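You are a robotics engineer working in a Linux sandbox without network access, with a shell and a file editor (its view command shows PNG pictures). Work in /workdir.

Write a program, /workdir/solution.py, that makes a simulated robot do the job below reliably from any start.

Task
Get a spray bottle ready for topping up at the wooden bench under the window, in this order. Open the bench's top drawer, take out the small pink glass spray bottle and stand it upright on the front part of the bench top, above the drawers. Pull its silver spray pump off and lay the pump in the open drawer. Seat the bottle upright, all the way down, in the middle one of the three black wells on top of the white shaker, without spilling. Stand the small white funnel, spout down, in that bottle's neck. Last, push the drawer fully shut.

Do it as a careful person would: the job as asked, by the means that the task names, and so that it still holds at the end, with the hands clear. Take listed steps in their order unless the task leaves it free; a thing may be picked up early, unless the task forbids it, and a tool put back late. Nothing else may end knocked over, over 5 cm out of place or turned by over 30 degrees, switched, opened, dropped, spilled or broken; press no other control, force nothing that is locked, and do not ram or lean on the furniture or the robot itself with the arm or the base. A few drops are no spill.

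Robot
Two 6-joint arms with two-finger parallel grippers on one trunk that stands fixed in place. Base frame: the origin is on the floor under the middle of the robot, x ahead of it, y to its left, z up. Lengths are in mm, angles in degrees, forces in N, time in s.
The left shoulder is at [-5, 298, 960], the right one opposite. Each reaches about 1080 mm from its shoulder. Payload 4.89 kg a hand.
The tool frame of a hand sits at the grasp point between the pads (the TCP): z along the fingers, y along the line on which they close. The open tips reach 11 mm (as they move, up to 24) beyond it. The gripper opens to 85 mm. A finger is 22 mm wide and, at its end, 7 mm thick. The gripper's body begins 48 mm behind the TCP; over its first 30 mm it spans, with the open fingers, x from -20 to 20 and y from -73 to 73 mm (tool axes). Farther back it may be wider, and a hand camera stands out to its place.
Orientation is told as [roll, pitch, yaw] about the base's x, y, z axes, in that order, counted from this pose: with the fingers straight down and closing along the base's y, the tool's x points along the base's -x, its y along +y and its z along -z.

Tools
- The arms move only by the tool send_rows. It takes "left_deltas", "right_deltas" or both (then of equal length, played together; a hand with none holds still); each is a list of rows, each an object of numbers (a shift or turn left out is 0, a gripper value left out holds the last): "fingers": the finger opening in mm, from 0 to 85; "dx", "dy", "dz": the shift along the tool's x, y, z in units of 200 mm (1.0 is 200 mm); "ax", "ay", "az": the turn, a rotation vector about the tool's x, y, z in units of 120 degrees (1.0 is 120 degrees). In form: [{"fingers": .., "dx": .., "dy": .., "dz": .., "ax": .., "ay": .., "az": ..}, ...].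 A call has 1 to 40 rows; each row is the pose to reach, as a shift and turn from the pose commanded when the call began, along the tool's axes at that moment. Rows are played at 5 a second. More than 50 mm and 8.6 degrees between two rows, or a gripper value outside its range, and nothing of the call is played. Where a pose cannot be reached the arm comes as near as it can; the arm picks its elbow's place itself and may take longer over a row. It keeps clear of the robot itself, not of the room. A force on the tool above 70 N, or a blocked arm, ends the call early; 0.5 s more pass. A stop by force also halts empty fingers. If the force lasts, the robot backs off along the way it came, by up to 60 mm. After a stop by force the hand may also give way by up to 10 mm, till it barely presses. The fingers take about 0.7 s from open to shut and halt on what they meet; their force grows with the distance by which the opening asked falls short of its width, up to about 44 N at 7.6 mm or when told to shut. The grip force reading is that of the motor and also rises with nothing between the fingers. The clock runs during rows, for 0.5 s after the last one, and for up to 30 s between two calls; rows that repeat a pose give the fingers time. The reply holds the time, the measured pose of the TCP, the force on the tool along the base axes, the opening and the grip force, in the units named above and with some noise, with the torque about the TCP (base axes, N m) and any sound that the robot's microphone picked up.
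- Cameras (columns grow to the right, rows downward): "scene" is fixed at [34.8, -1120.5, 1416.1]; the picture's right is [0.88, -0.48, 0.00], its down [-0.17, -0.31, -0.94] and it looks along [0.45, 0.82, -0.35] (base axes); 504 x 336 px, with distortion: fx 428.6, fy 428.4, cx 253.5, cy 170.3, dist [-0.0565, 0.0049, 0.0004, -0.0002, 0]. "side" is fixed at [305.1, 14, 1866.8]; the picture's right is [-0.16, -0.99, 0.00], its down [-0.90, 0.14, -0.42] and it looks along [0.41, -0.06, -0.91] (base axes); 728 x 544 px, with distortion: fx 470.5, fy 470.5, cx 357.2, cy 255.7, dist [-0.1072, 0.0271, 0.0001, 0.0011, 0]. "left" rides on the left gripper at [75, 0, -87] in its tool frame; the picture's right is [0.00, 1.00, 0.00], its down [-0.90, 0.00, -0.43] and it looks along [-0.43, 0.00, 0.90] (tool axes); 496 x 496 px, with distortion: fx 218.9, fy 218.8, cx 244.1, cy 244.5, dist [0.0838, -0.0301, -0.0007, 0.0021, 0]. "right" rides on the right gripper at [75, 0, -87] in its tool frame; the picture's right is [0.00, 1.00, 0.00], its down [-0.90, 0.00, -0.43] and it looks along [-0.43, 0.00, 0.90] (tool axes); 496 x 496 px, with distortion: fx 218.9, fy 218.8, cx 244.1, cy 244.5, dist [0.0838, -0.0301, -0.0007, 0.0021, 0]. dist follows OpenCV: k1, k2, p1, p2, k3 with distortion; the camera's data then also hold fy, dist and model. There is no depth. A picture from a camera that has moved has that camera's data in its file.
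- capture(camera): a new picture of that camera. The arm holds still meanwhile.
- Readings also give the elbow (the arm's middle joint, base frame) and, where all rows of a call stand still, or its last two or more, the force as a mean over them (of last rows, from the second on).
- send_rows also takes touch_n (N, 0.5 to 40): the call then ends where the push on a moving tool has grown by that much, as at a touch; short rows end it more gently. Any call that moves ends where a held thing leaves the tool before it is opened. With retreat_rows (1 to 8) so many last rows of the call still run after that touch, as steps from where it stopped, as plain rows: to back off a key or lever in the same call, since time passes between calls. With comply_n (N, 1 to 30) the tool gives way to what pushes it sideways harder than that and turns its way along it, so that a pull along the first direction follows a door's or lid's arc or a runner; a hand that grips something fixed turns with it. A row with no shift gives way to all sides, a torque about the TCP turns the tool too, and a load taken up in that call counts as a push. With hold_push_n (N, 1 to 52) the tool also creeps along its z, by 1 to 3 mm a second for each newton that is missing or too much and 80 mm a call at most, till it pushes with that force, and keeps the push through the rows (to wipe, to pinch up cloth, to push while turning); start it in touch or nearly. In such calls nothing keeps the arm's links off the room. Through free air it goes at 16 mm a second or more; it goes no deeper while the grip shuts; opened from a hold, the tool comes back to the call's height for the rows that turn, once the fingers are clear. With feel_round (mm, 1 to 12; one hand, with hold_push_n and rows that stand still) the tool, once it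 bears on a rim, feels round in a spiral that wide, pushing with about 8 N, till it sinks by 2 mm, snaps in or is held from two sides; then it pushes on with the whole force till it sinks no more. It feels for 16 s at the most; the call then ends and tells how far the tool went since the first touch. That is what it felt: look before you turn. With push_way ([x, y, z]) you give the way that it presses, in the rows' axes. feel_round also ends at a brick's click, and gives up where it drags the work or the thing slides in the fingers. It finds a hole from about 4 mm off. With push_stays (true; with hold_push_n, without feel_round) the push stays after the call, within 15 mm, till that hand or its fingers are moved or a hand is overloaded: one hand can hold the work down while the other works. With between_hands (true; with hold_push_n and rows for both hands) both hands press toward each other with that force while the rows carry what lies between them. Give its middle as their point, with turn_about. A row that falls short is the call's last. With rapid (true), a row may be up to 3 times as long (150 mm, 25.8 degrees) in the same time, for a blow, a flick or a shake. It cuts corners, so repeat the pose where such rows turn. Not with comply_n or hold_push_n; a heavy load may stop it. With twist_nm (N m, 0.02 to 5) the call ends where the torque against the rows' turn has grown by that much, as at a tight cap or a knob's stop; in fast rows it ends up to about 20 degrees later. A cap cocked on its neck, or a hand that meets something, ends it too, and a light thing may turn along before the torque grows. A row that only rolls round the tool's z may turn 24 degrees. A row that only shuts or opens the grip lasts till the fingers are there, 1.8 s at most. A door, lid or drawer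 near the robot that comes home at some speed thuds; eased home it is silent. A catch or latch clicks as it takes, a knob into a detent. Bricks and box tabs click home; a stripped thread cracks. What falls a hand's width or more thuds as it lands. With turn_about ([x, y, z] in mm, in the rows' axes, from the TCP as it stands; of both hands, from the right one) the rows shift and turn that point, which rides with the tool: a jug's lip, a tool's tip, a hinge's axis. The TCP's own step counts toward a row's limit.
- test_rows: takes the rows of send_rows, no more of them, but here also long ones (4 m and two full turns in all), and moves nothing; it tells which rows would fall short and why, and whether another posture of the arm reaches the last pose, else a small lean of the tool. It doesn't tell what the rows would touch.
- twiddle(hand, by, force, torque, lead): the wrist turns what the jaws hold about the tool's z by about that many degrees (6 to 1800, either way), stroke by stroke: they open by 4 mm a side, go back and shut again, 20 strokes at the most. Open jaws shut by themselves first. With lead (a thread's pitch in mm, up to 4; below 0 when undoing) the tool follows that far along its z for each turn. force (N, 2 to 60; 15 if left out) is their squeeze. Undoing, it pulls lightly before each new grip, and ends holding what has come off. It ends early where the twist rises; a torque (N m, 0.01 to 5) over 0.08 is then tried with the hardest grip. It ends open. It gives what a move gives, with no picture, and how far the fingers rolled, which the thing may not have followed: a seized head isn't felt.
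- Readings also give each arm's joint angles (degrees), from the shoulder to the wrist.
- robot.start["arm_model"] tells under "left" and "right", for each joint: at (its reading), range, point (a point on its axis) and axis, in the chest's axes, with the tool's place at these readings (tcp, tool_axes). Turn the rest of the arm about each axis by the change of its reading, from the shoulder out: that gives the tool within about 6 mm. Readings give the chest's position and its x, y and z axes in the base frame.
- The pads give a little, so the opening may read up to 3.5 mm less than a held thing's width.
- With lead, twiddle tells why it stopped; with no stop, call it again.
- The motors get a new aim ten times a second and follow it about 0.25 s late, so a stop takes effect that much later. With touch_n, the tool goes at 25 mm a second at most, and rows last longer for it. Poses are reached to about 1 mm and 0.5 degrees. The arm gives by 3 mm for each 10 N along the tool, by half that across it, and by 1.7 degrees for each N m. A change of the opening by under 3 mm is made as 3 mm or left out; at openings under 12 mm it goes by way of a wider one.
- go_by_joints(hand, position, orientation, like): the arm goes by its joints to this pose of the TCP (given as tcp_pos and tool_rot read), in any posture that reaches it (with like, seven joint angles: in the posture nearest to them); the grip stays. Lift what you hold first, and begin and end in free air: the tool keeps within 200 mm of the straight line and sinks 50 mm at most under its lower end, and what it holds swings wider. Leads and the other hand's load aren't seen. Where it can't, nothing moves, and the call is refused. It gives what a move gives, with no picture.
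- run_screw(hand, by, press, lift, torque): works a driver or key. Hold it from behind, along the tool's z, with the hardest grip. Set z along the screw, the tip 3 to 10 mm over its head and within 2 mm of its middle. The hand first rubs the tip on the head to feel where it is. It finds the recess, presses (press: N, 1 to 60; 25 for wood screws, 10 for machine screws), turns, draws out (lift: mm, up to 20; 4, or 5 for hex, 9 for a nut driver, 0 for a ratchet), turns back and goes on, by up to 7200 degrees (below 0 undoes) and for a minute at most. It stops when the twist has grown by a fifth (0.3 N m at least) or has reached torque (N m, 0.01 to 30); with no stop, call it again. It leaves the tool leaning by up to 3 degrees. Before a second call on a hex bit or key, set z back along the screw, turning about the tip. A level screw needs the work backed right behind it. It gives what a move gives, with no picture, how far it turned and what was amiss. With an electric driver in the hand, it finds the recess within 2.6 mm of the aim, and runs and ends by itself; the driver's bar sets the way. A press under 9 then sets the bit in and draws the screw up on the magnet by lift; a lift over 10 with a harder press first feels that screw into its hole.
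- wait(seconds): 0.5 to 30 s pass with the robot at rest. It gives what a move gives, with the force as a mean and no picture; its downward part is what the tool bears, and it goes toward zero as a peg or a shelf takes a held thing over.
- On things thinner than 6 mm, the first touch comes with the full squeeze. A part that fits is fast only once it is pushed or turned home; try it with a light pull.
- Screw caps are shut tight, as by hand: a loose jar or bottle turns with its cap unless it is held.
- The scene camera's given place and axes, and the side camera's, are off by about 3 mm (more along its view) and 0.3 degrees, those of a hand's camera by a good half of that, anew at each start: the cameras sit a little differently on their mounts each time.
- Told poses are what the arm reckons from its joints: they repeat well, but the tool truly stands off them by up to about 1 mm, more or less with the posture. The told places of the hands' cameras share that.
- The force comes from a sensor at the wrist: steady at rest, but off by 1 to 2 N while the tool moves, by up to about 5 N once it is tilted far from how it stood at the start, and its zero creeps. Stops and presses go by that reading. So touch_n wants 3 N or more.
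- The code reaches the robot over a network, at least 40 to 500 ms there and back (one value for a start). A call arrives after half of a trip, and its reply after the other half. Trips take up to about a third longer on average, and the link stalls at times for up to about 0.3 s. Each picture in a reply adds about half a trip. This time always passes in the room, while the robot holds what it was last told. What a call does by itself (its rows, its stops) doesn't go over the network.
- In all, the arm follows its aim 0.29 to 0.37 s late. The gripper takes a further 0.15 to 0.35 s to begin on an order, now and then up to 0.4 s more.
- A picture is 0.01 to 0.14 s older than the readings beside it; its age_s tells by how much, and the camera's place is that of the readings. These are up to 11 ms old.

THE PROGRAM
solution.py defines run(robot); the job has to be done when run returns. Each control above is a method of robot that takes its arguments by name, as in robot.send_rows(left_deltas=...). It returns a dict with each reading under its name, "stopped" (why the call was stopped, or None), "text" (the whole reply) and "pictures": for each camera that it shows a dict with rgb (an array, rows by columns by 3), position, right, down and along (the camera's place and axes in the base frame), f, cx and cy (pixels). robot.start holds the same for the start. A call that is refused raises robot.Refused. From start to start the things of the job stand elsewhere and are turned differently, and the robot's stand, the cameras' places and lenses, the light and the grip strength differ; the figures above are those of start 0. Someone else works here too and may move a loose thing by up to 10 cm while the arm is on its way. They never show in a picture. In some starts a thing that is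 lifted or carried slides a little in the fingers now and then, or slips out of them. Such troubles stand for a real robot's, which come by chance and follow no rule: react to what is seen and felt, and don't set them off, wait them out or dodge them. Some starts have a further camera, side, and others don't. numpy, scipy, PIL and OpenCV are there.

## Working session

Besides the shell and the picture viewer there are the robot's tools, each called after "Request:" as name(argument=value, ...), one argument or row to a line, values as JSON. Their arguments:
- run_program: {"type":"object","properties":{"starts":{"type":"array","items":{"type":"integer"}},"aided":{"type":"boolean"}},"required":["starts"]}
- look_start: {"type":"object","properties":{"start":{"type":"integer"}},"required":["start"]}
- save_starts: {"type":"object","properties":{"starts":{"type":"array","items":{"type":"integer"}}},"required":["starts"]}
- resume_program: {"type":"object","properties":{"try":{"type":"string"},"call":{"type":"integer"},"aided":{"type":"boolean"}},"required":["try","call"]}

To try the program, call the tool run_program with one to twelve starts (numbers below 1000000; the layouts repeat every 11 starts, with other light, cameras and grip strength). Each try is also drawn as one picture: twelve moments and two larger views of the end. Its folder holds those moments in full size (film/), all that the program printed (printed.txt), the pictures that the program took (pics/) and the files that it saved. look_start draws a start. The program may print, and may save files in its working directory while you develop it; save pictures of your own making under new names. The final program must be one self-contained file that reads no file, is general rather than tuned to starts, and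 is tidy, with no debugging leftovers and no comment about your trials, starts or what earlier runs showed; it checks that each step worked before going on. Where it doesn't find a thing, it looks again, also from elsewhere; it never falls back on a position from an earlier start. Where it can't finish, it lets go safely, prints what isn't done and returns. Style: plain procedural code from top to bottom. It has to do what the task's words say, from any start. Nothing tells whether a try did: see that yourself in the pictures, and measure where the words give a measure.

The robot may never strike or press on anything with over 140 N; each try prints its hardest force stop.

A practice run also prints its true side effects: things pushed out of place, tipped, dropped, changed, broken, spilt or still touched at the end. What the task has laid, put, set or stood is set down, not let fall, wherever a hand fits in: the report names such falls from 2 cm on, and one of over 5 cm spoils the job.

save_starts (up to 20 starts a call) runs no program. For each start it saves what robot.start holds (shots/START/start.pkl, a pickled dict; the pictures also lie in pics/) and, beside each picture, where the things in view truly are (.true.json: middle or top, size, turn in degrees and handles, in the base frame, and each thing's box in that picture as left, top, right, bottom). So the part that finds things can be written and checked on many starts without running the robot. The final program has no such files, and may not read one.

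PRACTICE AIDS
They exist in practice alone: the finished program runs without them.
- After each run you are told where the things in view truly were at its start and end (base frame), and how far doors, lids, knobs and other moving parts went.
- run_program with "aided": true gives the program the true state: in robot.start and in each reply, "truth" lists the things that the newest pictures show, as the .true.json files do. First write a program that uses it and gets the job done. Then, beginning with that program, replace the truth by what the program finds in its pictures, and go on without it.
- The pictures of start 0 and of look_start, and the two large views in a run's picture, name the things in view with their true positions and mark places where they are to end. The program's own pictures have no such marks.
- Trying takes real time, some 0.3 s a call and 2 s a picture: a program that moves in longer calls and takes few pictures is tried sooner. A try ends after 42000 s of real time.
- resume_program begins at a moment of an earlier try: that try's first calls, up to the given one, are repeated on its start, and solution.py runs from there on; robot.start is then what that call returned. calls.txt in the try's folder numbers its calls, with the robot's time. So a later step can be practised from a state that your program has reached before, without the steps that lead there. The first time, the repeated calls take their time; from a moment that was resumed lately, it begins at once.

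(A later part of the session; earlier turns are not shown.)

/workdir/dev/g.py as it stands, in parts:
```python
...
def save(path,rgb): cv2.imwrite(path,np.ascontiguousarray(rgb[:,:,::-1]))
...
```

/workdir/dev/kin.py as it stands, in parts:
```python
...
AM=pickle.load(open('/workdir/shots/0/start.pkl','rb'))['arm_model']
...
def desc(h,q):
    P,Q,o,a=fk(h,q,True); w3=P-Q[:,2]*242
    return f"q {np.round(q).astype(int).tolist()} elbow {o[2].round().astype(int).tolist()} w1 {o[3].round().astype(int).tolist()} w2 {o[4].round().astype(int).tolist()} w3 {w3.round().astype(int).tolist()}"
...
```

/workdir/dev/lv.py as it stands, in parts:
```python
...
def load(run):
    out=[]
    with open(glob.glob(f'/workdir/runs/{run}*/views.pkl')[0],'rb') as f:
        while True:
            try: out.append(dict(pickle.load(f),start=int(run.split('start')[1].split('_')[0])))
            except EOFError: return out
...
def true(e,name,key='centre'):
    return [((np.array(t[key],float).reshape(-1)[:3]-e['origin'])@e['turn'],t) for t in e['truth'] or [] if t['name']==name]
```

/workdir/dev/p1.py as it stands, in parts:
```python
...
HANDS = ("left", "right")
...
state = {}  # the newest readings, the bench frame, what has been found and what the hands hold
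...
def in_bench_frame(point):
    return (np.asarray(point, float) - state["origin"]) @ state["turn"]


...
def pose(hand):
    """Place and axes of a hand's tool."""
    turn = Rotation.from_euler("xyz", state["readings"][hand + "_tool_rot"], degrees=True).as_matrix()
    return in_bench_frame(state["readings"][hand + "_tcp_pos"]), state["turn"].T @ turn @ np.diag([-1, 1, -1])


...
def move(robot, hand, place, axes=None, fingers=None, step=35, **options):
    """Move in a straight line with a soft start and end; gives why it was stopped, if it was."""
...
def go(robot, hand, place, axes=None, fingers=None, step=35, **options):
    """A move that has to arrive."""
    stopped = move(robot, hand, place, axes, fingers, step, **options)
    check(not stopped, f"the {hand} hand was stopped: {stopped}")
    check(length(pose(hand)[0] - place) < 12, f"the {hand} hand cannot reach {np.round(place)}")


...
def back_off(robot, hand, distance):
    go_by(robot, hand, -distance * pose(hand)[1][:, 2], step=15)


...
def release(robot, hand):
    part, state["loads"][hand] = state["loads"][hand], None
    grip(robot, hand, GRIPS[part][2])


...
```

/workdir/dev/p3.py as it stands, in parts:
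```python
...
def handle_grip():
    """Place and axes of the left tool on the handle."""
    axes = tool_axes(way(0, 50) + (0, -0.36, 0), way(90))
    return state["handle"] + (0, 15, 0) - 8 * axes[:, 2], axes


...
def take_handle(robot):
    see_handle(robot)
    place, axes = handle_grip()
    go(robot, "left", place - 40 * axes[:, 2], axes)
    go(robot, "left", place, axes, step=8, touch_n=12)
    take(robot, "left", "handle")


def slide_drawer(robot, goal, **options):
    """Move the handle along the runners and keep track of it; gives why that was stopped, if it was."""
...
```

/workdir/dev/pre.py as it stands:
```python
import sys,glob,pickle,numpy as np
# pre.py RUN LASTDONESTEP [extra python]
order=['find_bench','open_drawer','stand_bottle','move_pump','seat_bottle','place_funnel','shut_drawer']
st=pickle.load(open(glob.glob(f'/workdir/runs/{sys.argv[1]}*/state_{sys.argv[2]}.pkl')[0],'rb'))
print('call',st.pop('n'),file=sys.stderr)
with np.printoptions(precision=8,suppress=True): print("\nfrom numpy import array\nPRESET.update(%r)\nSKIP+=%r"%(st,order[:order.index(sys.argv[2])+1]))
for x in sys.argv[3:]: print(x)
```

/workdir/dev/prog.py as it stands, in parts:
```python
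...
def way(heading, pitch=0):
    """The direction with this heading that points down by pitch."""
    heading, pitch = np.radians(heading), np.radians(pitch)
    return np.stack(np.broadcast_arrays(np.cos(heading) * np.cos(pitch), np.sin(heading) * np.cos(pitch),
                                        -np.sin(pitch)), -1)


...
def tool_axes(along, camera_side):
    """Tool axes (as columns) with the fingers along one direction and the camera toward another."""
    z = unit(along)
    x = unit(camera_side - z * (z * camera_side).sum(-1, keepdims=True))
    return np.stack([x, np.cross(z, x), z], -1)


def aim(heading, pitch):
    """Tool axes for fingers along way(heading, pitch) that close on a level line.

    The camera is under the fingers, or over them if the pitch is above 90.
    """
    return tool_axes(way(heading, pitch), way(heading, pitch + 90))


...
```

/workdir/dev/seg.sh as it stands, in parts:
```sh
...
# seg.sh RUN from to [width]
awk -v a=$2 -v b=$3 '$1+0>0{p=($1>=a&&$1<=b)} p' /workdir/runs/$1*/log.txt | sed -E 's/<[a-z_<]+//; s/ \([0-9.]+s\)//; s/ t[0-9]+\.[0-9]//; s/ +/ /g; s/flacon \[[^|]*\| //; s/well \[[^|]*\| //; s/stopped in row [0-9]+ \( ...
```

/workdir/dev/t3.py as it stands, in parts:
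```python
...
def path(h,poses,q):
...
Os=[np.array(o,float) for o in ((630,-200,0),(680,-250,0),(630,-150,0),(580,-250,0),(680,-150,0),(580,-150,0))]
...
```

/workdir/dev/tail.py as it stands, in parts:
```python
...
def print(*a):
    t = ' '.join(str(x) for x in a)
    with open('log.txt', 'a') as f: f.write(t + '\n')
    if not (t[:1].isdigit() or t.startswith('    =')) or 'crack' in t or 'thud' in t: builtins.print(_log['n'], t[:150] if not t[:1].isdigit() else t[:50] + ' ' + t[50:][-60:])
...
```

View /workdir/dev/m.png

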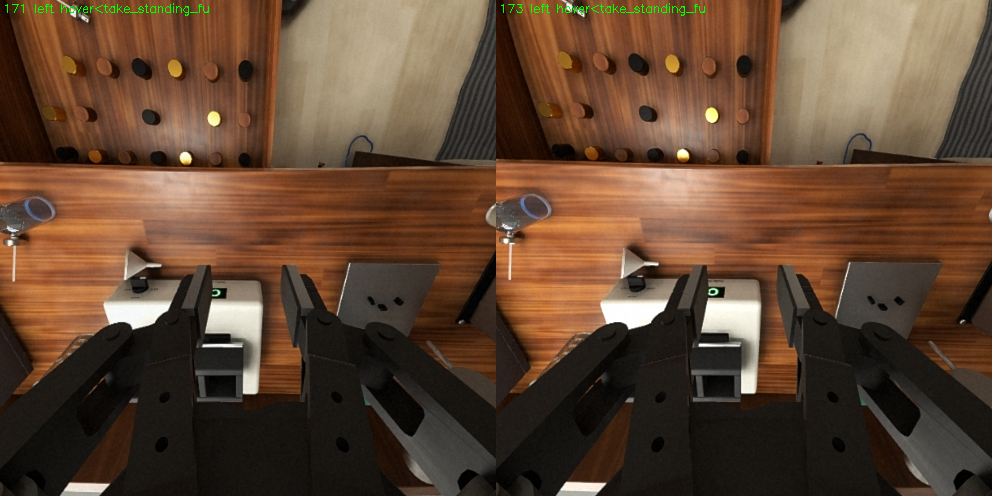

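```bash
cd /workdir/dev; grep -nE "see_handle|take_handle|slide_drawer|While|leave_handle" ../runs/023_start18/log.txt | sed -E 's/<[a-z_<]+//' | cut -c1-420 | head -32; cat t3.py; cat t6.py; sed -n 1,60p kin.py
```

```text
14:11 see_handle l t17.0 [-94.   44.7 892.1] F[-0.2 -2.1  0.3] w26.2/0.1
15:12 see_handle PIC left handle [-20.5   3.2 798. ] now 0.0 | funnel [ 43.9 395.2 926. ] y54.0 t0
16:    = best_fit see_handle [-20.8   1.5 798.    0. ] score 0.69 (0.0s)
17:13 see_handle l t18.4 [-94.5  44.7 891.2] F[-0.6 -1.6  0.4] w26.2/0.0
18:14 see_handle PIC left handle [-20.7   3.2 798. ] now 0.0 | funnel [ 43.7 395.2 926. ] y54.0 t0
19:    = best_fit see_handle [-20.6   1.7 798.    0. ] score 0.67 (0.0s)
20:15 take_handle l t20.5 [-49.   31.7 832.6] F[-0.5 -2.   0.3] w26.2/0.0
21:16 take_handle l t23.3 [-25.9  17.4 803.8] F[-0.1 -1.6  1. ] w26.2/0.1
22:17 take l t25.1 [-25.2  17.7 804.8] F[ 2.4 -1.7  2.6] w9.5/30.7
23:18 slide_drawer l t33.0 [-340.6   18.1  804.6] F[ 7.  -2.6  1.8] w9.5/30.7
24:19 release l t35.3 [-340.6   18.1  804.6] F[ 0.1 -2.   0.6] w26.2/0.0
25:20 back_off l t37.4 [-374.1   34.6  840.6] F[ 0.4 -2.  -0.2] w26.2/0.0
26:21 see_handle l t38.8 [-409.1   45.4  891.7] F[-0.5 -1.9  0.1] w26.2/0.1
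27:22 see_handle PIC left handle [-335.7    3.6  798. ] now 315.2 | funnel [ 43.7 395.2 926. ] y54.0 t0 | y pump [-149.8  -14.6  769. ] y180.0 t0
28:    = best_fit see_handle [-335.6    3.   798.     0. ] score 0.75 (0.0s)
209:175 see_handle l t452.4 [-276.9  150.5 1119.5] F[-0.1 -1.1  0.2] w85.1/0.0
210:176 see_handle l t454.3 [-321.5  114.9 1042.6] F[ 0.1 -1.9  0.4] w25.5/0.1 >> ['left hand out of reach, approached as far as the arm can: row 6 (row 6: the arm would meet the other arm; short by 6.0 mm and 2.0 degrees)']
211:177 see_handle PIC left handle [-335.7    3.6  798. ] now 315.2 | flacon [ 291.3   90.9 1021. ] y-170.0 t0 | funnel [ 294.3   88.9 1061. ] y-34.0 t175 | y pump [-198.7   41.4  735. ] y-38.0 t108
212:    = best_fit see_handle [-336.8    1.9  798.     0. ] score 0.73 (0.0s)
213:178 take_handle l t455.5 [-322.6  114.6 1041.7] F[-0.2 -1.7  0.1] w25.5/0.0 >> ['left hand out of reach, approached as far as the arm can: row 1 (row 1: the arm would meet the other arm; short by 8.0 mm and 2.0 degrees)']
214:While trying to shut the drawer: the left hand cannot reach [-366.   31.  833.].
218:182 see_handle l t465.0 [-275.7  149.6 1119.9] F[-0.7 -0.9  0. ] w84.7/0.0
219:183 see_handle l t466.8 [-321.4  113.7 1042.7] F[-0.5 -2.1  0. ] w26.2/0.1 >> ['left hand out of reach, approached as far as the arm can: row 6 (row 6: the arm would meet the other arm; short by 6.0 mm and 2.0 degrees)']
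220:184 see_handle PIC left handle [-335.7    3.6  798. ] now 315.2 | flacon [ 291.3   90.9 1021. ] y-170.0 t0 | funnel [ 294.3   88.9 1061. ] y-34.0 t175 | y pump [-198.7   41.4  735. ] y-38.0 t108
221:    = best_fit see_handle [-336.6    2.4  798.     0. ] score 0.73 (0.0s)
222:185 take_handle l t468.0 [-322.4  113.6 1042.1] F[ 0.  -1.6  0. ] w26.2/0.0 >> ['left hand out of reach, approached as far as the arm can: row 1 (row 1: the arm would meet the other arm; short by 8.0 mm and 2.0 degrees)']
223:While trying to shut the drawer: the left hand cannot reach [-366.   31.  833.].
227:189 see_handle l t477.5 [-276.8  150.1 1121.2] F[ 0.1 -0.8  0.4] w84.7/0.2
228:190 see_handle l t479.4 [-321.4  114.3 1043.5] F[-0.5 -0.9  0.6] w26.2/0.1 >> ['left hand out of reach, approached as far as the arm can: row 6 (row 6: the arm would meet the other arm; short by 6.0 mm and 2.0 degrees)']
229:191 see_handle PIC left handle [-335.7    3.6  798. ] now 315.2 | flacon [ 291.3   90.9 1021. ] y-170.0 t0 | funnel [ 294.3   88.9 1061. ] y-34.0 t175 | y pump [-198.7   41.4  735. ] y-38.0 t108
230:    = best_fit see_handle [-336.5    2.2  798.     0. ] score 0.72 (0.0s)
231:192 take_handle l t480.5 [-321.9  113.  1042.4] F[-0.1 -1.   0.5] w26.2/0.0 >> ['left hand out of reach, approached as far as the arm can: row 1 (row 1: the arm would meet the other arm; short by 8.0 mm and 2.0 degrees)']
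from kin import *
def path(h,poses,q):
    out=[]
    P0,Q0=fk(h,q)
    for P,Q in poses:
        w=Rot.from_matrix(Q0.T@Q).as_rotvec(); n=8
        for k in range(1,n+1):
            q=ik(h,P0+(P-P0)*k/n,Q0@Rot.from_rotvec(w*k/n).as_matrix(),q)
            if q is None: return out+['X']
            r=rng(h)
            if (q<r[:,0]).any() or (q>r[:,1]).any(): return out+['LIM'+str(np.round(q).astype(int).tolist())]
        P0,Q0=P,Q; out.append(np.round(q).astype(int).tolist())
    return out
A=lambda az,p,r=180: aim(az,p,r)
qL=np.array([28.3,-6.8,83.1,76.2,90,28.3]); qR=np.array([.3,-6.8,79.2,72.5,90,.3])
Os=[np.array(o,float) for o in ((630,-200,0),(680,-250,0),(630,-150,0),(580,-250,0),(680,-150,0),(580,-150,0))]
if __name__=='__main__':
  for O in Os[1],Os[3],Os[4]:
    print('O',O)
    for F in ((95,272),(95,430),(30,430),(140,200)):
        F=O+np.r_[F,900]; s=''
        for az in (-90,-60,0,45,70,90):
            r=path('left',[(F+[0,0,140],A(0,90)),(F+[0,0,110],A(az,75)),(F+[0,0,54],A(az,75)),(F+[0,0,130],A(az,75)),(O+[60,300,1060],A(-90,85)[:, :]@np.eye(3) if 0 else A(0,90)),(O+[90,200,1000],A(-90,25,0))],qL)
            s+=f' {az}:'+('ok q3=%d q6=%d'%(r[2][2],r[2][5]) if len(r)==6 and not isinstance(r[-1],str) else str(len(r))+r[-1])
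        print('  funnel',F-O,s)
    for L in ((-185,60),(-133,60),(-185,-60),(-133,-60)):
        L=O+np.r_[L,729]; s=''
        for az in (-125,-90,-55,55,90,125):
            r=path('left',[(O+[-110,70,980],A(0,90)),(O+[-110,-50,980],A(0,90)),(L+[0,0,200],A(az,60,0)),(L,A(az,60,0))],qL)
            s+=f' {az}:'+('ok q3=%d q6=%d'%(r[2][2],r[2][5]) if len(r)==4 and not isinstance(r[-1],str) else str(len(r))+r[-1])
        print('  lay',L-O,s)
from t3 import path,qL,qR,Os,np
import prog as P
for O in Os[1],Os[3],Os[4],Os[5]:
    print('O',O)
    g=P.tool_axes(P.way(12,8),P.way(102))
    print(' give2',path('left',[(O+[75,260,1030],P.aim(0,90)),(O+[60,220,1030],g),(O+[60,200,1000],g),(O+[-10,185,1010],g)],qL))
    for h in (35,-20): print(' well',path('right',[(O+[290,90,1149]-55*P.way(h),P.aim(h,50))],qR))
    print(' shaker',path('left',[(O+[30,90,1213],P.aim(0,90)),(O+[220,90,1120],P.aim(0,90)),(O+[220,90,990],P.aim(0,80))],qL))
import numpy as np, pickle
from scipy.spatial.transform import Rotation as Rot
from scipy.optimize import least_squares
AM=pickle.load(open('/workdir/shots/0/start.pkl','rb'))['arm_model']
IDX=[0,1,3,4,5,6]
def unit(v): v=np.asarray(v,float); return v/np.linalg.norm(v)
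def frame(z,x):
    z=unit(z); x=np.asarray(x,float); x=unit(x-z*(x@z)); return np.column_stack([x,np.cross(z,x),z])
def aim(az,pitch,roll=0):
    a,p=np.radians([az,pitch]); z=[np.cos(a)*np.cos(p),np.sin(a)*np.cos(p),-np.sin(p)]
    x=[np.cos(a)*np.sin(p),np.sin(a)*np.sin(p),np.cos(p)]
    return frame(z,x)@Rot.from_euler('z',roll,degrees=True).as_matrix()
def rod(a,t):
    K=np.array([[0,-a[2],a[1]],[a[2],0,-a[0]],[-a[1],a[0],0]]); return np.eye(3)+np.sin(t)*K+(1-np.cos(t))*K@K
def fk(h,q,pts=False):
    m=AM[h]; R=np.eye(3); t=np.zeros(3); out=[]; ax=[]
    for k,i in enumerate(IDX):
        p=np.array(m['point'][i])+[0,0,960]; a=unit(m['axis'][i])
        out.append(R@p+t); ax.append(R@a)
        Ri=rod(a,np.radians(q[k]-m['at'][i])); t=t+R@(p-Ri@p); R=R@Ri
    P=R@(np.array(m['tcp'])+[0,0,960])+t; Q=R@np.array(m['tool_axes']).T
    return (P,Q,out,ax) if pts else (P,Q)
def ik(h,P,Q,q0,it=60):
    q=np.array(q0,float)
    for _ in range(it):
        p,R,o,a=fk(h,q,True)
        e=np.r_[P-p,200*Rot.from_matrix(Q@R.T).as_rotvec()]
        if np.linalg.norm(e)<0.05: return q
        J=np.array([np.r_[np.cross(a[k],p-o[k]),200*a[k]] for k in range(6)]).T
        d=np.degrees(np.linalg.solve(J.T@J+25*np.eye(6),J.T@e)); q+=d*min(1,20/np.abs(d).max())
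    return None
def rng(h): return np.array([AM[h]['range'][i] for i in IDX])
def allik(h,P,Q):
    sols=[]; r=rng(h)
    for q4 in (-20,80,180):
      for q5 in (-90,90):
        for q6 in (-90,90):
            q=ik(h,np.array(P,float),Q,[30,30,80,q4,q5,q6])
            if q is None: continue
            q=(q-r.mean(1)+180)%360-180+r.mean(1)
            if not any(np.abs(q-s).max()<2 for s in sols) and q[2]>0 and abs(q[0])<120: sols.append(q)
    return [(s,bool(((s>=r[:,0])&(s<=r[:,1])).all())) for s in sols]
def desc(h,q):
    P,Q,o,a=fk(h,q,True); w3=P-Q[:,2]*242
    return f"q {np.round(q).astype(int).tolist()} elbow {o[2].round().astype(int).tolist()} w1 {o[3].round().astype(int).tolist()} w2 {o[4].round().astype(int).tolist()} w3 {w3.round().astype(int).tolist()}"
def show(h,P,Q,tag=''):
    print(tag,h,P)
    for s,ok in allik(h,P,Q): print('    ','ok ' if ok else 'OUT',desc(h,s))
```

```bash
cd /workdir/dev; cat > t7.py <<'E'
from t3 import *
import prog as P
O=Os[3]
ax=P.tool_axes(P.way(0,50)+(0,-.36,0),P.way(90))
def q_of(h,poses,q):
    r=path(h,poses,q); return r[-1]
q=q_of('right',[(np.array([400,-560,1250.]),P.aim(0,90))],qR); print('R',desc('right',np.array(q,float)))
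for p in ((-322,114,1042),(-360,85,980),(-409,45,891),(-340,18,804)):
    q=q_of('left',[(O+[-276,150,1120],P.aim(0,90)),(O+p,ax)],qL); print(p,desc('left',np.array(q,float)) if not isinstance(q,str) else q)
print(AM['left'])
E
python t7.py; sed -n '30,33p;206,209p' ../runs/023_start18/log.txt | cut -c1-200; python - <<'E'
import pickle
from PIL import Image
im=Image.open('/workdir/runs/023_start18/film.png'); print(im.size)
E
ls ../runs/023_start18/film
```

```text
R q [-44, -18, 89, 71, 90, -44] elbow [-30, -324, 1364] w1 [237, -581, 1492] w2 [325, -490, 1492] w3 [397, -559, 1492]
(-322, 114, 1042) q [67, 8, 117, 162, 115, -38] elbow [77, 363, 1381] w1 [202, 67, 1156] w2 [85, 18, 1156] w3 [116, -56, 1216]
(-360, 85, 980) q [73, 16, 117, 168, 119, -33] elbow [88, 306, 1369] w1 [171, 32, 1101] w2 [50, -5, 1101] w3 [74, -84, 1159]
(-409, 45, 891) q [79, 30, 114, 175, 122, -27] elbow [94, 210, 1328] w1 [138, -16, 1011] w2 [13, -40, 1011] w3 [29, -125, 1062]
(-340, 18, 804) q [73, 43, 109, 187, 119, -33] elbow [138, 141, 1271] w1 [192, -35, 925] w2 [70, -72, 925] w3 [94, -151, 982]
{'at': [28.27, -6.8, 0.0, 83.11, 76.25, 90.05, 28.32], 'range': [[-170.0, 170.0], [-95.0, 112.0], [0.0, 0.0], [2.0, 164.0], [-66.0, 273.0], [-170.0, 170.0], [-175.0, 175.0]], 'point': [[60.0, 420.0, 0.0], [-5.4, 298.5, 0.0], [-5.4, 298.5, 0.0], [12.4, 437.7, 422.0], [347.8, 257.3, 514.8], [287.6, 145.4, 514.8], [375.6, 98.2, 414.7]], 'axis': [[0.0, 0.0, -1.0], [0.4737, 0.8807, 0.0], [0.0, 0.0, 0.0], [0.4737, 0.8807, 0.0], [-0.4737, -0.8807, 0.0], [0.8807, -0.4737, -0.0011], [0.0006, -0.0012, 1.0]], 'slides': [False, False, False, False, False, False, False], 'tcp': [375.6, 98.4, 272.6], 'tool_axes': [[-1.0, -0.0008, 0.0006], [-0.0008, 1.0, 0.0012], [-0.0006, 0.0012, -1.0]]}
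24 park<open_drawer l t46.3 [-178.7  533.  1199.6] F[ 0.5 -0.6 -0.8] w85.1/0.0
25 survey<find<bottle_at_front r t49.7 [-111.1  -79.6  965.3] F[ 0.   0.5 -0.3] w85.1/0.0
26 survey<find<bottle_at_front PIC right flacon [-149.8  -14.6  754. ] y180.0 t0 | funnel [ 43.7 395.2 926. ] y54.0 t0 | y pump [-149.8  -14.6  769. ] y180.0 t0
27 survey<find<bottle_at_front r t51.9 [-80.1  -0.2 964.7] F[ 0.7 -0.3  0.2] w85.1/0.0
173 park<well_views<funnel_in_neck r t444.4 [  80.   110.9 1149.8] F[-0.7 -1.9 -1.5] w69.9/0.1
174 park<well_views<funnel_in_neck r t448.6 [-180.1 -305.6 1251.9] F[ 0.8  1.1 -0.2] w84.7/0.0
    = best_fit funnel_in_neck<place_funnel [ 1.   0.9 -2.1 -0.9  2.1] score 0.74 (0.2s)
175 see_handle<take_handle<shut_drawer l t452.4 [-276.9  150.5 1119.5] F[-0.1 -1.1  0.2] w85.1/0.0
(1280, 1000)
00_0s.png
01_23s.png
02_52s.png
03_75s.png
04_104s.png
05_126s.png
06_162s.png
07_226s.png
08_301s.png
09_359s.png
10_452s.png
11_524s.png
```

```bash
cd /workdir/dev; python - <<'E'
from PIL import Image
ims=[Image.open(f'/workdir/runs/023_start18/film/{n}.png').convert('RGB') for n in ('10_452s','11_524s')]
print(ims[0].size); w,h=ims[0].size
m=Image.new('RGB',(2*w,h)); [m.paste(i,(k*w,0)) for k,i in enumerate(ims)]; m.save('m.png')
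E
sed -n 174,177p ../runs/023_start18/calls.txt | cut -c1-300
```

```text
(640, 400)
174 448.6 s send_rows
175 452.4 s send_rows
176 454.3 s send_rows
177 454.4 s capture
```

View /workdir/dev/m.png

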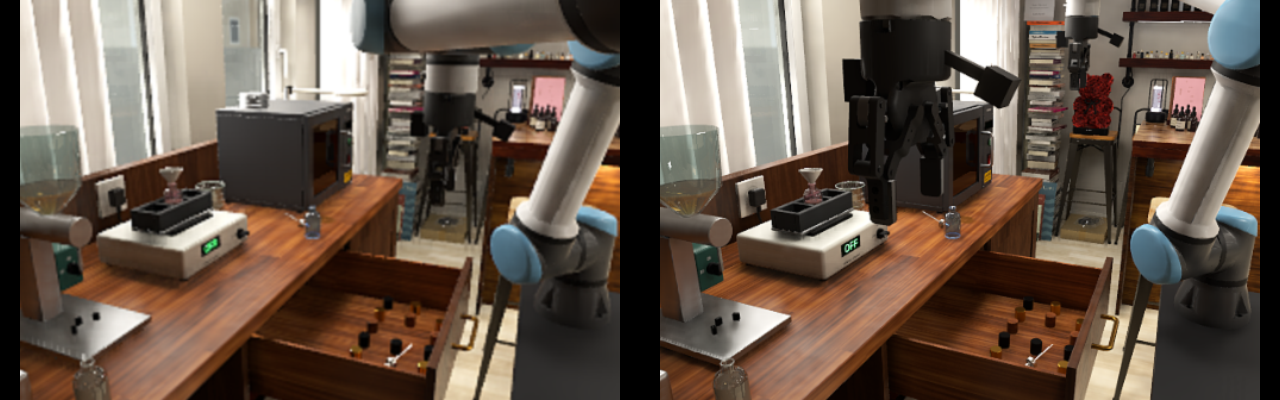

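```bash
cd /workdir/dev; cat > diag.py <<'E'

def shut_drawer(robot):
    R=robot.start
    for h in HANDS: print(h,R[h+'_joint angles'],R[h+'_elbow'])
    def test(poses):
        start,ax0=pose('left'); rows=[]
        for p,a in poses:
            s=(np.array(p,float)-start)@ax0; t=Rotation.from_matrix(ax0.T@a).as_rotvec(degrees=True)
            rows.append(dict(zip(("dx","dy","dz","ax","ay","az"),np.r_[s/200,t/120].tolist())))
        r=robot.test_rows(left_deltas=rows); builtins.print([np.round(p).tolist() for p,a in poses], r['text'][:400], [k for k in r if k not in ('text',)][:8])
    place,axes=handle_grip(); x=state['handle'][0]
    see=place-80*axes[:,2]+(-20,0,30)
    test([((x+60,150,1120),aim(0,90)),(see,axes)])
    test([((x-20,200,1083),axes),(see,axes)])
    test([((x+60,200,1080),aim(0,90)),(see,axes)])
    test([((x+20,250,1040),axes),(see,axes)])
    test([((x+20,200,1000),axes),(see,axes),(place,axes)])
    go(robot,'right',in_bench_frame((330,-680,1250)),aim(0,90))
    test([((x+60,150,1120),aim(0,90)),(see,axes)])
    go(robot,'right',in_bench_frame((560,-560,1250)),aim(0,90))
    test([((x+60,150,1120),aim(0,90)),(see,axes)])
E
python pre.py 023_start18 place_funnel > preset.py; cat diag.py >> preset.py; ./build.sh preset.py; cat build.sh
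```

```text
#!/bin/bash
cd /workdir/dev; cat p1.py p2.py p3.py > prog.py; if [ "$1" = final ]; then cp prog.py ../solution.py; else cat prog.py tail.py $1 > ../solution.py; fi; python -c "import ast;ast.parse(open('/workdir/solution.py').read())"call 174
```

Request:
resume_program(
  try="023_start18",
  call=174,
  aided=true,
)

```text
start 18: the program ran to its end; ended at 454 s after 9 calls; force stops 0; side effects: none; picture: runs/024_start18/film.png
truly, at the start (base frame, mm): top closure drawer middle [793.0, -250.0, 756.0], slid to 0.0 (shut 0.0, open 354.0); bottling bench front top [660.0, -120.0, 900.0], turned -90.0 degrees; shaker middle well top [870.0, -160.0, 984.0], turned -90.0 degrees; funnel middle [623.0, 142.0, 926.0], turned 54.0 degrees; spray flacon middle [640.0, -370.0, 937.0], turned 180.0 degrees; laser engraver door middle [719.0, -641.0, 1039.0], turned to 0.0 degrees (shut 0.0, open 110.0); shaker speed dial middle [750.0, -235.0, 938.0], turned to 0.0 degrees (shut 0.0, open 180.0); spray pump middle [709.0, -423.0, 919.0], turned -90.0 degrees; spray flacon middle [640.0, 300.0, 937.0], turned 180.0 degrees; piston filler dose dial middle [850.0, 125.0, 985.0], turned to 90.0 degrees (shut 0.0, open 180.0)
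truly, at the end (base frame, mm): top closure drawer middle [478.0, -250.0, 756.0], slid to 315.2 (shut 0.0, open 354.0); spray flacon middle [871.0, -162.0, 1021.0], turned -170.0 degrees; bottling bench front top [660.0, -120.0, 900.0], turned -90.0 degrees; top closure drawer inside top [461.0, -250.0, 717.0], turned -90.0 degrees; shaker middle well top [870.0, -160.0, 984.0], turned -90.0 degrees; funnel middle [874.0, -164.0, 1061.0], turned -34.0 degrees; laser engraver door middle [719.0, -641.0, 1039.0], turned to 0.0 degrees (shut 0.0, open 110.0); laser engraver start button middle [705.0, -815.0, 1050.0], slid to -0.0 (shut 0.0, open 3.0); spray flacon middle [640.0, 300.0, 937.0], turned 180.0 degrees; spray pump middle [619.0, 437.0, 919.0], turned -90.0 degrees; spray flacon middle [640.0, -370.0, 937.0], turned 180.0 degrees; spray pump middle [709.0, -423.0, 919.0], turned -90.0 degrees; laser engraver power switch middle [706.0, -815.0, 995.0], turned to -10.0 degrees (shut -10.0, open 10.0); laser engraver middle [851.0, -685.0, 1055.0], turned -90.0 degrees; piston filler lever middle [844.0, 236.0, 1209.0], turned to -0.0 degrees (shut 0.0, open 65.0); air rinser valve plate middle [770.0, 400.0, 982.0], slid to -0.0 (shut 0.0, open 5.0)
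truly, parts that move: top closure drawer slides from 0 (shut) to 354 (open) mm: 0 at the start, 0 to 315.2 on the way, 315.2 at the end; laser engraver door turns from 0 (shut) to 110 (open) degrees: 0 at the start, 0 to 0 on the way, 0 at the end; shaker speed dial turns from 0 (shut) to 180 (open) degrees: 0 at the start, 0 to 0 on the way, 0 at the end; piston filler dose dial turns from 0 (shut) to 180 (open) degrees: 90 at the start, 90 to 90 on the way, 90 at the end; laser engraver start button slides from 0 (shut) to 3 (open) mm: -0 at the start, -0 to -0 on the way, -0 at the end; shaker tray slides from 0 (shut) to 12 (open) mm: 0 at the start, 0 to 0 on the way, -0 at the end; middle closure drawer slides from 0 (shut) to 354 (open) mm: 0 at the start, 0 to 0 on the way, 0 at the end; air rinser valve plate slides from 0 (shut) to 5 (open) mm: -0 at the start, -0 to -0 on the way, -0 at the end
0 left [1.2, -19.4, 0.0, 97.5, 78.1, 90.0, 1.5] [-82.0, 415.9, 1361.0]
0 right [-43.4, -17.6, 0.0, 88.4, 70.9, 90.2, -43.4] [-28.1, -327.0, 1364.9]
[[-276.0, 150.0, 1120.0], [-409.0, 45.0, 891.0]] left hand would fall short: row 2 (row 2: the arm would meet the other arm; short by 188.0 mm and 69.0 degrees; another posture of the arm reaches the last pose) ['stopped', 'left hand would fall short', 'truth', 'pictures']
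[[-356.0, 200.0, 1083.0], [-409.0, 45.0, 891.0]] every row is in reach ['stopped', 'every row is in reach', 'truth', 'pictures']
[[-276.0, 200.0, 1080.0], [-409.0, 45.0, 891.0]] every row is in reach ['stopped', 'every row is in reach', 'truth', 'pictures']
[[-316.0, 250.0, 1040.0], [-409.0, 45.0, 891.0]] every row is in reach ['stopped', 'every row is in reach', 'truth', 'pictures']
[[-316.0, 200.0, 1000.0], [-409.0, 45.0, 891.0], [-340.0, 18.0, 804.0]] left hand would fall short: row 3 (row 3: the arm would meet the robot's body; short by 27.0 mm and 0.0 degrees; no clear posture reaches the last pose from here; it does with the tool turned by [7.0, 28.0, -8.0] degrees about the base axes) ['stopped', 'left hand would fall short', 'truth', 'pictures']
[[-276.0, 150.0, 1120.0], [-409.0, 45.0, 891.0]] left hand would fall short: row 2 (row 2: the arm would meet the other arm; short by 215.0 mm and 78.0 degrees; another posture of the arm reaches the last pose) ['stopped', 'left hand would fall short', 'truth', 'pictures']
[[-276.0, 150.0, 1120.0], [-409.0, 45.0, 891.0]] left hand would fall short: row 2 (row 2: the arm would meet the other arm; short by 77.0 mm and 28.0 degrees; no clear posture reaches the last pose from here; it does with the tool turned by [-10.0, -10.0, -4.0] degrees about the base axes) ['stopped', 'left hand would fall short', 'truth', 'pictures']
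2 The bottle is ready for topping up.
```

```bash
cd /workdir/dev; grep -lE "" ../runs/*start7/printed.txt; f=$(ls -d ../runs/*start7 | tail -1); grep -E "shut_drawer" $f/log.txt $f/printed.txt | sed -E 's/^[^:]*://; s/<[a-z_<]+//' | cut -c1-200 | head -20; for s in 0 1 2 3 4 5 6 7 8 9 10; do python - <<E
import json,glob
T=json.load(open(glob.glob('/workdir/shots/$s/pics/*scene.true.json')[0]))
T=T if isinstance(T,list) else T.get('things',T)
print($s,[t.get('handles') for t in T if 'top closure' in t['name']][:1])
E
done
```

```text
../runs/003_start7/printed.txt
../runs/004_start7/printed.txt
../runs/005_start7/printed.txt
../runs/006_start7/printed.txt
../runs/015_start7/printed.txt
0 [[[609.0, -200.0, 798.0]]]
1 [[[659.0, -250.0, 798.0]]]
2 [[[609.0, -200.0, 798.0]]]
3 [[[609.0, -200.0, 798.0]]]
4 [[[659.0, -250.0, 798.0]]]
5 [[[609.0, -150.0, 798.0]]]
6 [[[609.0, -200.0, 798.0]]]
7 [[[559.0, -250.0, 798.0]]]
8 [[[609.0, -150.0, 798.0]]]
9 [[[659.0, -250.0, 798.0]]]
10 [[[609.0, -200.0, 798.0]]]
```

```bash
cd /workdir/dev; grep -E "shut_drawer" ../runs/015_start7/*.txt | sed -E 's/^[^:]*://; s/<[a-z_<]+//' | cut -c1-200 | head -14; cat > diag.py <<'E'

def shut_drawer(robot):
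    def test(poses):
        start,ax0=pose('left'); rows=[]
        for p,a in poses:
            s=(np.array(p,float)-start)@ax0; t=Rotation.from_matrix(ax0.T@a).as_rotvec(degrees=True)
            rows.append(dict(zip(("dx","dy","dz","ax","ay","az"),np.r_[s/200,t/120].tolist())))
        r=robot.test_rows(left_deltas=rows); builtins.print([np.round(p).tolist() for p,a in poses], r['text'][:300])
    def J(): builtins.print(pose('left')[0],state['readings']['left_joint angles'],state['readings']['left_elbow'])
    place,axes=handle_grip(); x=state['handle'][0]
    see=place-80*axes[:,2]+(-20,0,30)
    move(robot,'left',(x-20,200,1083),axes); J()
    move(robot,'left',see,axes); J()
    for dx in (0,10,20,30): test([(place+(dx,0,0),axes)])
    for side in (-.36,-.5,-.7):
        for pitch in (40,50,60):
            a=tool_axes(way(0,pitch)+(0,side,0),way(90)); builtins.print(side,pitch,end=' '); test([(place,a)])
    move(robot,'left',place-40*axes[:,2],axes,26); J()
    move(robot,'left',place,axes,step=8); J()
E
python pre.py 023_start18 place_funnel > preset.py; cat diag.py >> preset.py; ./build.sh preset.py
```

```text
call 174
```

Request:
resume_program(
  try="023_start18",
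  call=174,
  aided=true,
)

```text
start 18: the program ran to its end; ended at 461 s after 17 calls; force stops 0; side effects: none; picture: runs/025_start18/film.png
truly, at the start (base frame, mm): top closure drawer middle [793.0, -250.0, 756.0], slid to 0.0 (shut 0.0, open 354.0); bottling bench front top [660.0, -120.0, 900.0], turned -90.0 degrees; shaker middle well top [870.0, -160.0, 984.0], turned -90.0 degrees; funnel middle [623.0, 142.0, 926.0], turned 54.0 degrees; spray flacon middle [640.0, -370.0, 937.0], turned 180.0 degrees; laser engraver door middle [719.0, -641.0, 1039.0], turned to 0.0 degrees (shut 0.0, open 110.0); shaker speed dial middle [750.0, -235.0, 938.0], turned to 0.0 degrees (shut 0.0, open 180.0); spray pump middle [709.0, -423.0, 919.0], turned -90.0 degrees; spray flacon middle [640.0, 300.0, 937.0], turned 180.0 degrees; piston filler dose dial middle [850.0, 125.0, 985.0], turned to 90.0 degrees (shut 0.0, open 180.0)
truly, at the end (base frame, mm): top closure drawer middle [478.0, -250.0, 756.0], slid to 315.2 (shut 0.0, open 354.0); spray flacon middle [871.0, -162.0, 1021.0], turned -170.0 degrees; bottling bench front top [660.0, -120.0, 900.0], turned -90.0 degrees; top closure drawer inside top [461.0, -250.0, 717.0], turned -90.0 degrees; shaker middle well top [870.0, -160.0, 984.0], turned -90.0 degrees; funnel middle [874.0, -164.0, 1061.0], turned -34.0 degrees; spare cap middle [326.0, -252.0, 731.0], turned 180.0 degrees; spare cap middle [326.0, -191.0, 731.0], turned 180.0 degrees; spare cap middle [325.0, -310.0, 731.0], turned 180.0 degrees; spare cap middle [327.0, -130.0, 731.0], turned 180.0 degrees; spare cap middle [324.0, -369.0, 731.0], turned 180.0 degrees; spare cap middle [397.0, -250.0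, 731.0], turned 180.0 degrees; spray pump middle [381.0, -212.0, 735.0], turned -38.0 degrees; spare cap middle [325.0, -71.0, 731.0], turned 180.0 degrees; spare cap middle [397.0, -129.0, 731.0], turned 180.0 degrees; spare cap middle [395.0, -371.0, 731.0], turned 180.0 degrees
truly, parts that move: top closure drawer slides from 0 (shut) to 354 (open) mm: 0 at the start, 0 to 315.2 on the way, 315.2 at the end; laser engraver door turns from 0 (shut) to 110 (open) degrees: 0 at the start, 0 to 0 on the way, 0 at the end; shaker speed dial turns from 0 (shut) to 180 (open) degrees: 0 at the start, 0 to 0 on the way, 0 at the end; piston filler dose dial turns from 0 (shut) to 180 (open) degrees: 90 at the start, 90 to 90 on the way, 90 at the end; piston filler lever turns from 0 (shut) to 65 (open) degrees: -0 at the start, -0 to -0 on the way, -0 at the end; air rinser valve plate slides from 0 (shut) to 5 (open) mm: -0 at the start, -0 to -0 on the way, -0 at the end
e; it does with the tool turned by [8.0, 28.0, -7.0] degrees about the base axes)
-0.36 50 [[-340.0, 18.0, 804.0]] left hand would fall short: row 1 (row 1: the arm would meet the other arm; short by 96.0 mm and 0.0 degrees; no clear posture reaches the last pose from here; it does with the tool turned by [3.0, 14.0, -4.0] degrees about the base axes)
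-0.36 60 [[-340.0, 18.0, 804.0]] left hand would fall short: row 1 (row 1: the arm would meet the other arm; short by 108.0 mm and 10.0 degrees; no clear posture reaches the last pose from here; it does with the tool turned by [3.0, 14.0, -4.0] degrees about the base axes)
-0.5 40 [[-340.0, 18.0, 804.0]] left hand would fall short: row 1 (row 1: the arm would meet the robot's body; short by 41.0 mm and 4.0 degrees; no clear posture reaches the last pose from here; it does with the tool turned by [10.0, 27.0, -9.0] degrees about the base axes)
-0.5 50 [[-340.0, 18.0, 804.0]] left hand would fall short: row 1 (row 1: the arm would meet the robot's body; short by 31.0 mm and 2.0 degrees; no clear posture reaches the last pose from here; it does with the tool turned by [9.0, 27.0, -10.0] degrees about the base axes)
-0.5 60 [[-340.0, 18.0, 804.0]] left hand would fall short: row 1 (row 1: the arm would meet the robot's body; short by 17.0 mm and 2.0 degrees; no clear posture reaches the last pose from here; it does with the tool turned by [3.0, 13.0, -6.0] degrees about the base axes)
-0.7 40 [[-340.0, 18.0, 804.0]] left hand would fall short: row 1 (row 1: the arm would meet the robot's body; short by 43.0 mm and 7.0 degrees; no clear posture reaches the last pose from here; it does with the tool turned by [13.0, 25.0, -11.0] degrees about the base axes)
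-0.7 50 [[-340.0, 18.0, 804.0]] left hand would fall short: row 1 (row 1: the arm would meet the robot's body; short by 33.0 mm and 4.0 degrees; no clear posture reaches the last pose from here; it does with the tool turned by [11.0, 25.0, -13.0] degrees about the base axes)
-0.7 60 [[-340.0, 18.0, 804.0]] left hand would fall short: row 1 (row 1: the arm would meet the robot's body; short by 20.0 mm and 3.0 degrees; no clear posture reaches the last pose from here; it does with the tool turned by [4.0, 12.0, -7.0] degrees about the base axes)
[-363.7   31.2  832.2] [75.1, 38.8, 0.0, 111.5, 184.1, 119.7, -31.1] [122.0, 160.9, 1290.9]
[-341.2   17.4  803.4] [73.4, 43.8, 0.0, 108.3, 186.8, 119.2, -33.0] [137.0, 136.1, 1267.1]
4 The bottle is ready for topping up.
```

```bash
cd /workdir/dev; cut -c1-260 ../runs/025_start18/printed.txt | head -9; cut -c1-330 ../runs/025_start18/log.txt
```

```text
[-357.1  200.7 1082.9] [67.5, -8.0, 0.0, 125.8, 154.7, 115.1, -38.3] [31.1, 472.0, 1381.0]
[-408.8   45.3  891.7] [79.6, 30.0, 0.0, 113.4, 174.9, 122.5, -27.2] [91.1, 210.1, 1328.0]
[[-340.0, 18.0, 804.0]] left hand would fall short: row 1 (row 1: the arm would meet the other arm; short by 96.0 mm and 0.0 degrees; no clear posture reaches the last pose from here; it does with the tool turned by [3.0, 14.0, -4.0] degrees about the base axe
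[[-330.0, 18.0, 804.0]] left hand would fall short: row 1 (row 1: the arm would meet the other arm; short by 110.0 mm and 0.0 degrees; no clear posture reaches the last pose from here; it does with the tool turned by [3.0, 14.0, -4.0] degrees about the base ax
[[-320.0, 18.0, 804.0]] left hand would fall short: row 1 (row 1: the arm would meet the other arm; short by 117.0 mm and 0.0 degrees; another posture of the arm reaches the last pose)
[[-310.0, 18.0, 804.0]] left hand would fall short: row 1 (row 1: the arm would meet the other arm; short by 126.0 mm and 0.0 degrees; another posture of the arm reaches the last pose)
-0.36 40 [[-340.0, 18.0, 804.0]] left hand would fall short: row 1 (row 1: the arm would meet the robot's body; short by 39.0 mm and 3.0 degrees; no clear posture reaches the last pose from here; it does with the tool turned by [8.0, 28.0, -7.0] degrees about 
-0.36 50 [[-340.0, 18.0, 804.0]] left hand would fall short: row 1 (row 1: the arm would meet the other arm; short by 96.0 mm and 0.0 degrees; no clear posture reaches the last pose from here; it does with the tool turned by [3.0, 14.0, -4.0] degrees about the
-0.36 60 [[-340.0, 18.0, 804.0]] left hand would fall short: row 1 (row 1: the arm would meet the other arm; short by 108.0 mm and 10.0 degrees; no clear posture reaches the last pose from here; it does with the tool turned by [3.0, 14.0, -4.0] degrees about t
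1 shut_drawer l t452.9 [-357.1  200.7 1082.9] F[ 0.1 -2.4  0. ] w85.1/0.0
2 shut_drawer l t455.8 [-408.8   45.3  891.7] F[-0.4 -2.2  0.3] w85.1/0.0
3 shut_drawer l t458.9 [-363.7   31.2  832.2] F[-0.7 -2.5  0.5] w25.5/0.1
4 shut_drawer l t461.1 [-341.2   17.4  803.4] F[-0.7 -3.3  0.7] w25.5/0.2
The bottle is ready for topping up.
```

```bash
cd /workdir/dev; cat > diag.py <<'E'

def shut_drawer(robot):
    place,axes=handle_grip(); x=state['handle'][0]
    move(robot,'left',(x-20,200,1083),axes)
    take_handle(robot); slide_drawer(robot,-150,step=15,comply_n=10); release(robot,'left'); back_off(robot,'left',50)
    for side,pitch,y in ((-.36,50,15),(-.5,50,15),(-.36,50,30),(-.36,56,15),(-.2,50,15)):
        a=tool_axes(way(0,pitch)+(0,side,0),way(90))
        for back in (0,110):
            p=np.array([-270,y,798.])-(8+back)*a[:,2]
            move(robot,'left',p,a); move(robot,'left',p-(170,0,0),a,step=10)
            builtins.print(side,pitch,y,back,'handle base x',(pose('left')[0]+(8+back)*a[:,2])[0]+580); move(robot,'left',p,a)
E
python pre.py 023_start18 place_funnel > preset.py; cat diag.py >> preset.py; ./build.sh preset.py
```

```text
call 174
```

Request:
resume_program(
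  try="023_start18",
  call=174,
  aided=true,
)

```text
start 18: the program ran to its end; ended at 530 s after 39 calls; force stops 0; side effects: none; picture: runs/026_start18/film.png
truly, at the start (base frame, mm): top closure drawer middle [793.0, -250.0, 756.0], slid to 0.0 (shut 0.0, open 354.0); bottling bench front top [660.0, -120.0, 900.0], turned -90.0 degrees; shaker middle well top [870.0, -160.0, 984.0], turned -90.0 degrees; funnel middle [623.0, 142.0, 926.0], turned 54.0 degrees; spray flacon middle [640.0, -370.0, 937.0], turned 180.0 degrees; laser engraver door middle [719.0, -641.0, 1039.0], turned to 0.0 degrees (shut 0.0, open 110.0); shaker speed dial middle [750.0, -235.0, 938.0], turned to 0.0 degrees (shut 0.0, open 180.0); spray pump middle [709.0, -423.0, 919.0], turned -90.0 degrees; spray flacon middle [640.0, 300.0, 937.0], turned 180.0 degrees; piston filler dose dial middle [850.0, 125.0, 985.0], turned to 90.0 degrees (shut 0.0, open 180.0)
truly, at the end (base frame, mm): top closure drawer middle [657.0, -250.0, 756.0], slid to 136.1 (shut 0.0, open 354.0); spray flacon middle [871.0, -162.0, 1021.0], turned -170.0 degrees; bottling bench front top [660.0, -120.0, 900.0], turned -90.0 degrees; top closure drawer inside top [640.0, -250.0, 717.0], turned -90.0 degrees; shaker middle well top [870.0, -160.0, 984.0], turned -90.0 degrees; funnel middle [874.0, -164.0, 1061.0], turned -34.0 degrees; spare cap middle [505.0, -252.0, 731.0], turned 180.0 degrees; spare cap middle [505.0, -191.0, 731.0], turned 180.0 degrees; spare cap middle [506.0, -130.0, 731.0], turned 180.0 degrees; spare cap middle [503.0, -369.0, 731.0], turned 180.0 degrees; spray pump middle [561.0, -212.0, 735.0], turned -38.0 degrees; spare cap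 middle [576.0, -250.0, 731.0], turned 180.0 degrees; spare cap middle [576.0, -129.0, 731.0], turned 180.0 degrees; spare cap middle [574.0, -371.0, 731.0], turned 180.0 degrees; spare cap middle [576.0, -72.0, 731.0], turned 180.0 degrees; spare cap middle [575.0, -429.0, 731.0], turned 180.0 degrees
truly, parts that move: top closure drawer slides from 0 (shut) to 354 (open) mm: 0 at the start, 0 to 315.2 on the way, 136.1 at the end; laser engraver door turns from 0 (shut) to 110 (open) degrees: 0 at the start, 0 to 0 on the way, 0 at the end; shaker speed dial turns from 0 (shut) to 180 (open) degrees: 0 at the start, 0 to 0 on the way, 0 at the end; piston filler dose dial turns from 0 (shut) to 180 (open) degrees: 90 at the start, 90 to 90 on the way, 90 at the end; piston filler lever turns from 0 (shut) to 65 (open) degrees: -0 at the start, -0 to -0 on the way, -0 at the end; air rinser valve plate slides from 0 (shut) to 5 (open) mm: -0 at the start, -0 to -0 on the way, -0 at the end; laser engraver start button slides from 0 (shut) to 3 (open) mm: -0 at the start, -0 to -0 on the way, -0 at the end
-0.36 50 15 0 handle base x 240.4076608100636
-0.36 50 15 110 handle base x 213.97451572558145
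-0.5 50 15 0 handle base x 243.6689644765214
-0.5 50 15 110 handle base x 202.36496105108438
-0.36 50 30 0 handle base x 238.62402432206352
-0.36 50 30 110 handle base x 213.19207856058142
-0.36 56 15 0 handle base x 223.8777900388451
-0.36 56 15 110 handle base x 186.5936661708596
-0.2 50 15 0 handle base x 304.814791961447
-0.2 50 15 110 handle base x 372.7487910689865
39 The bottle is ready for topping up.
```

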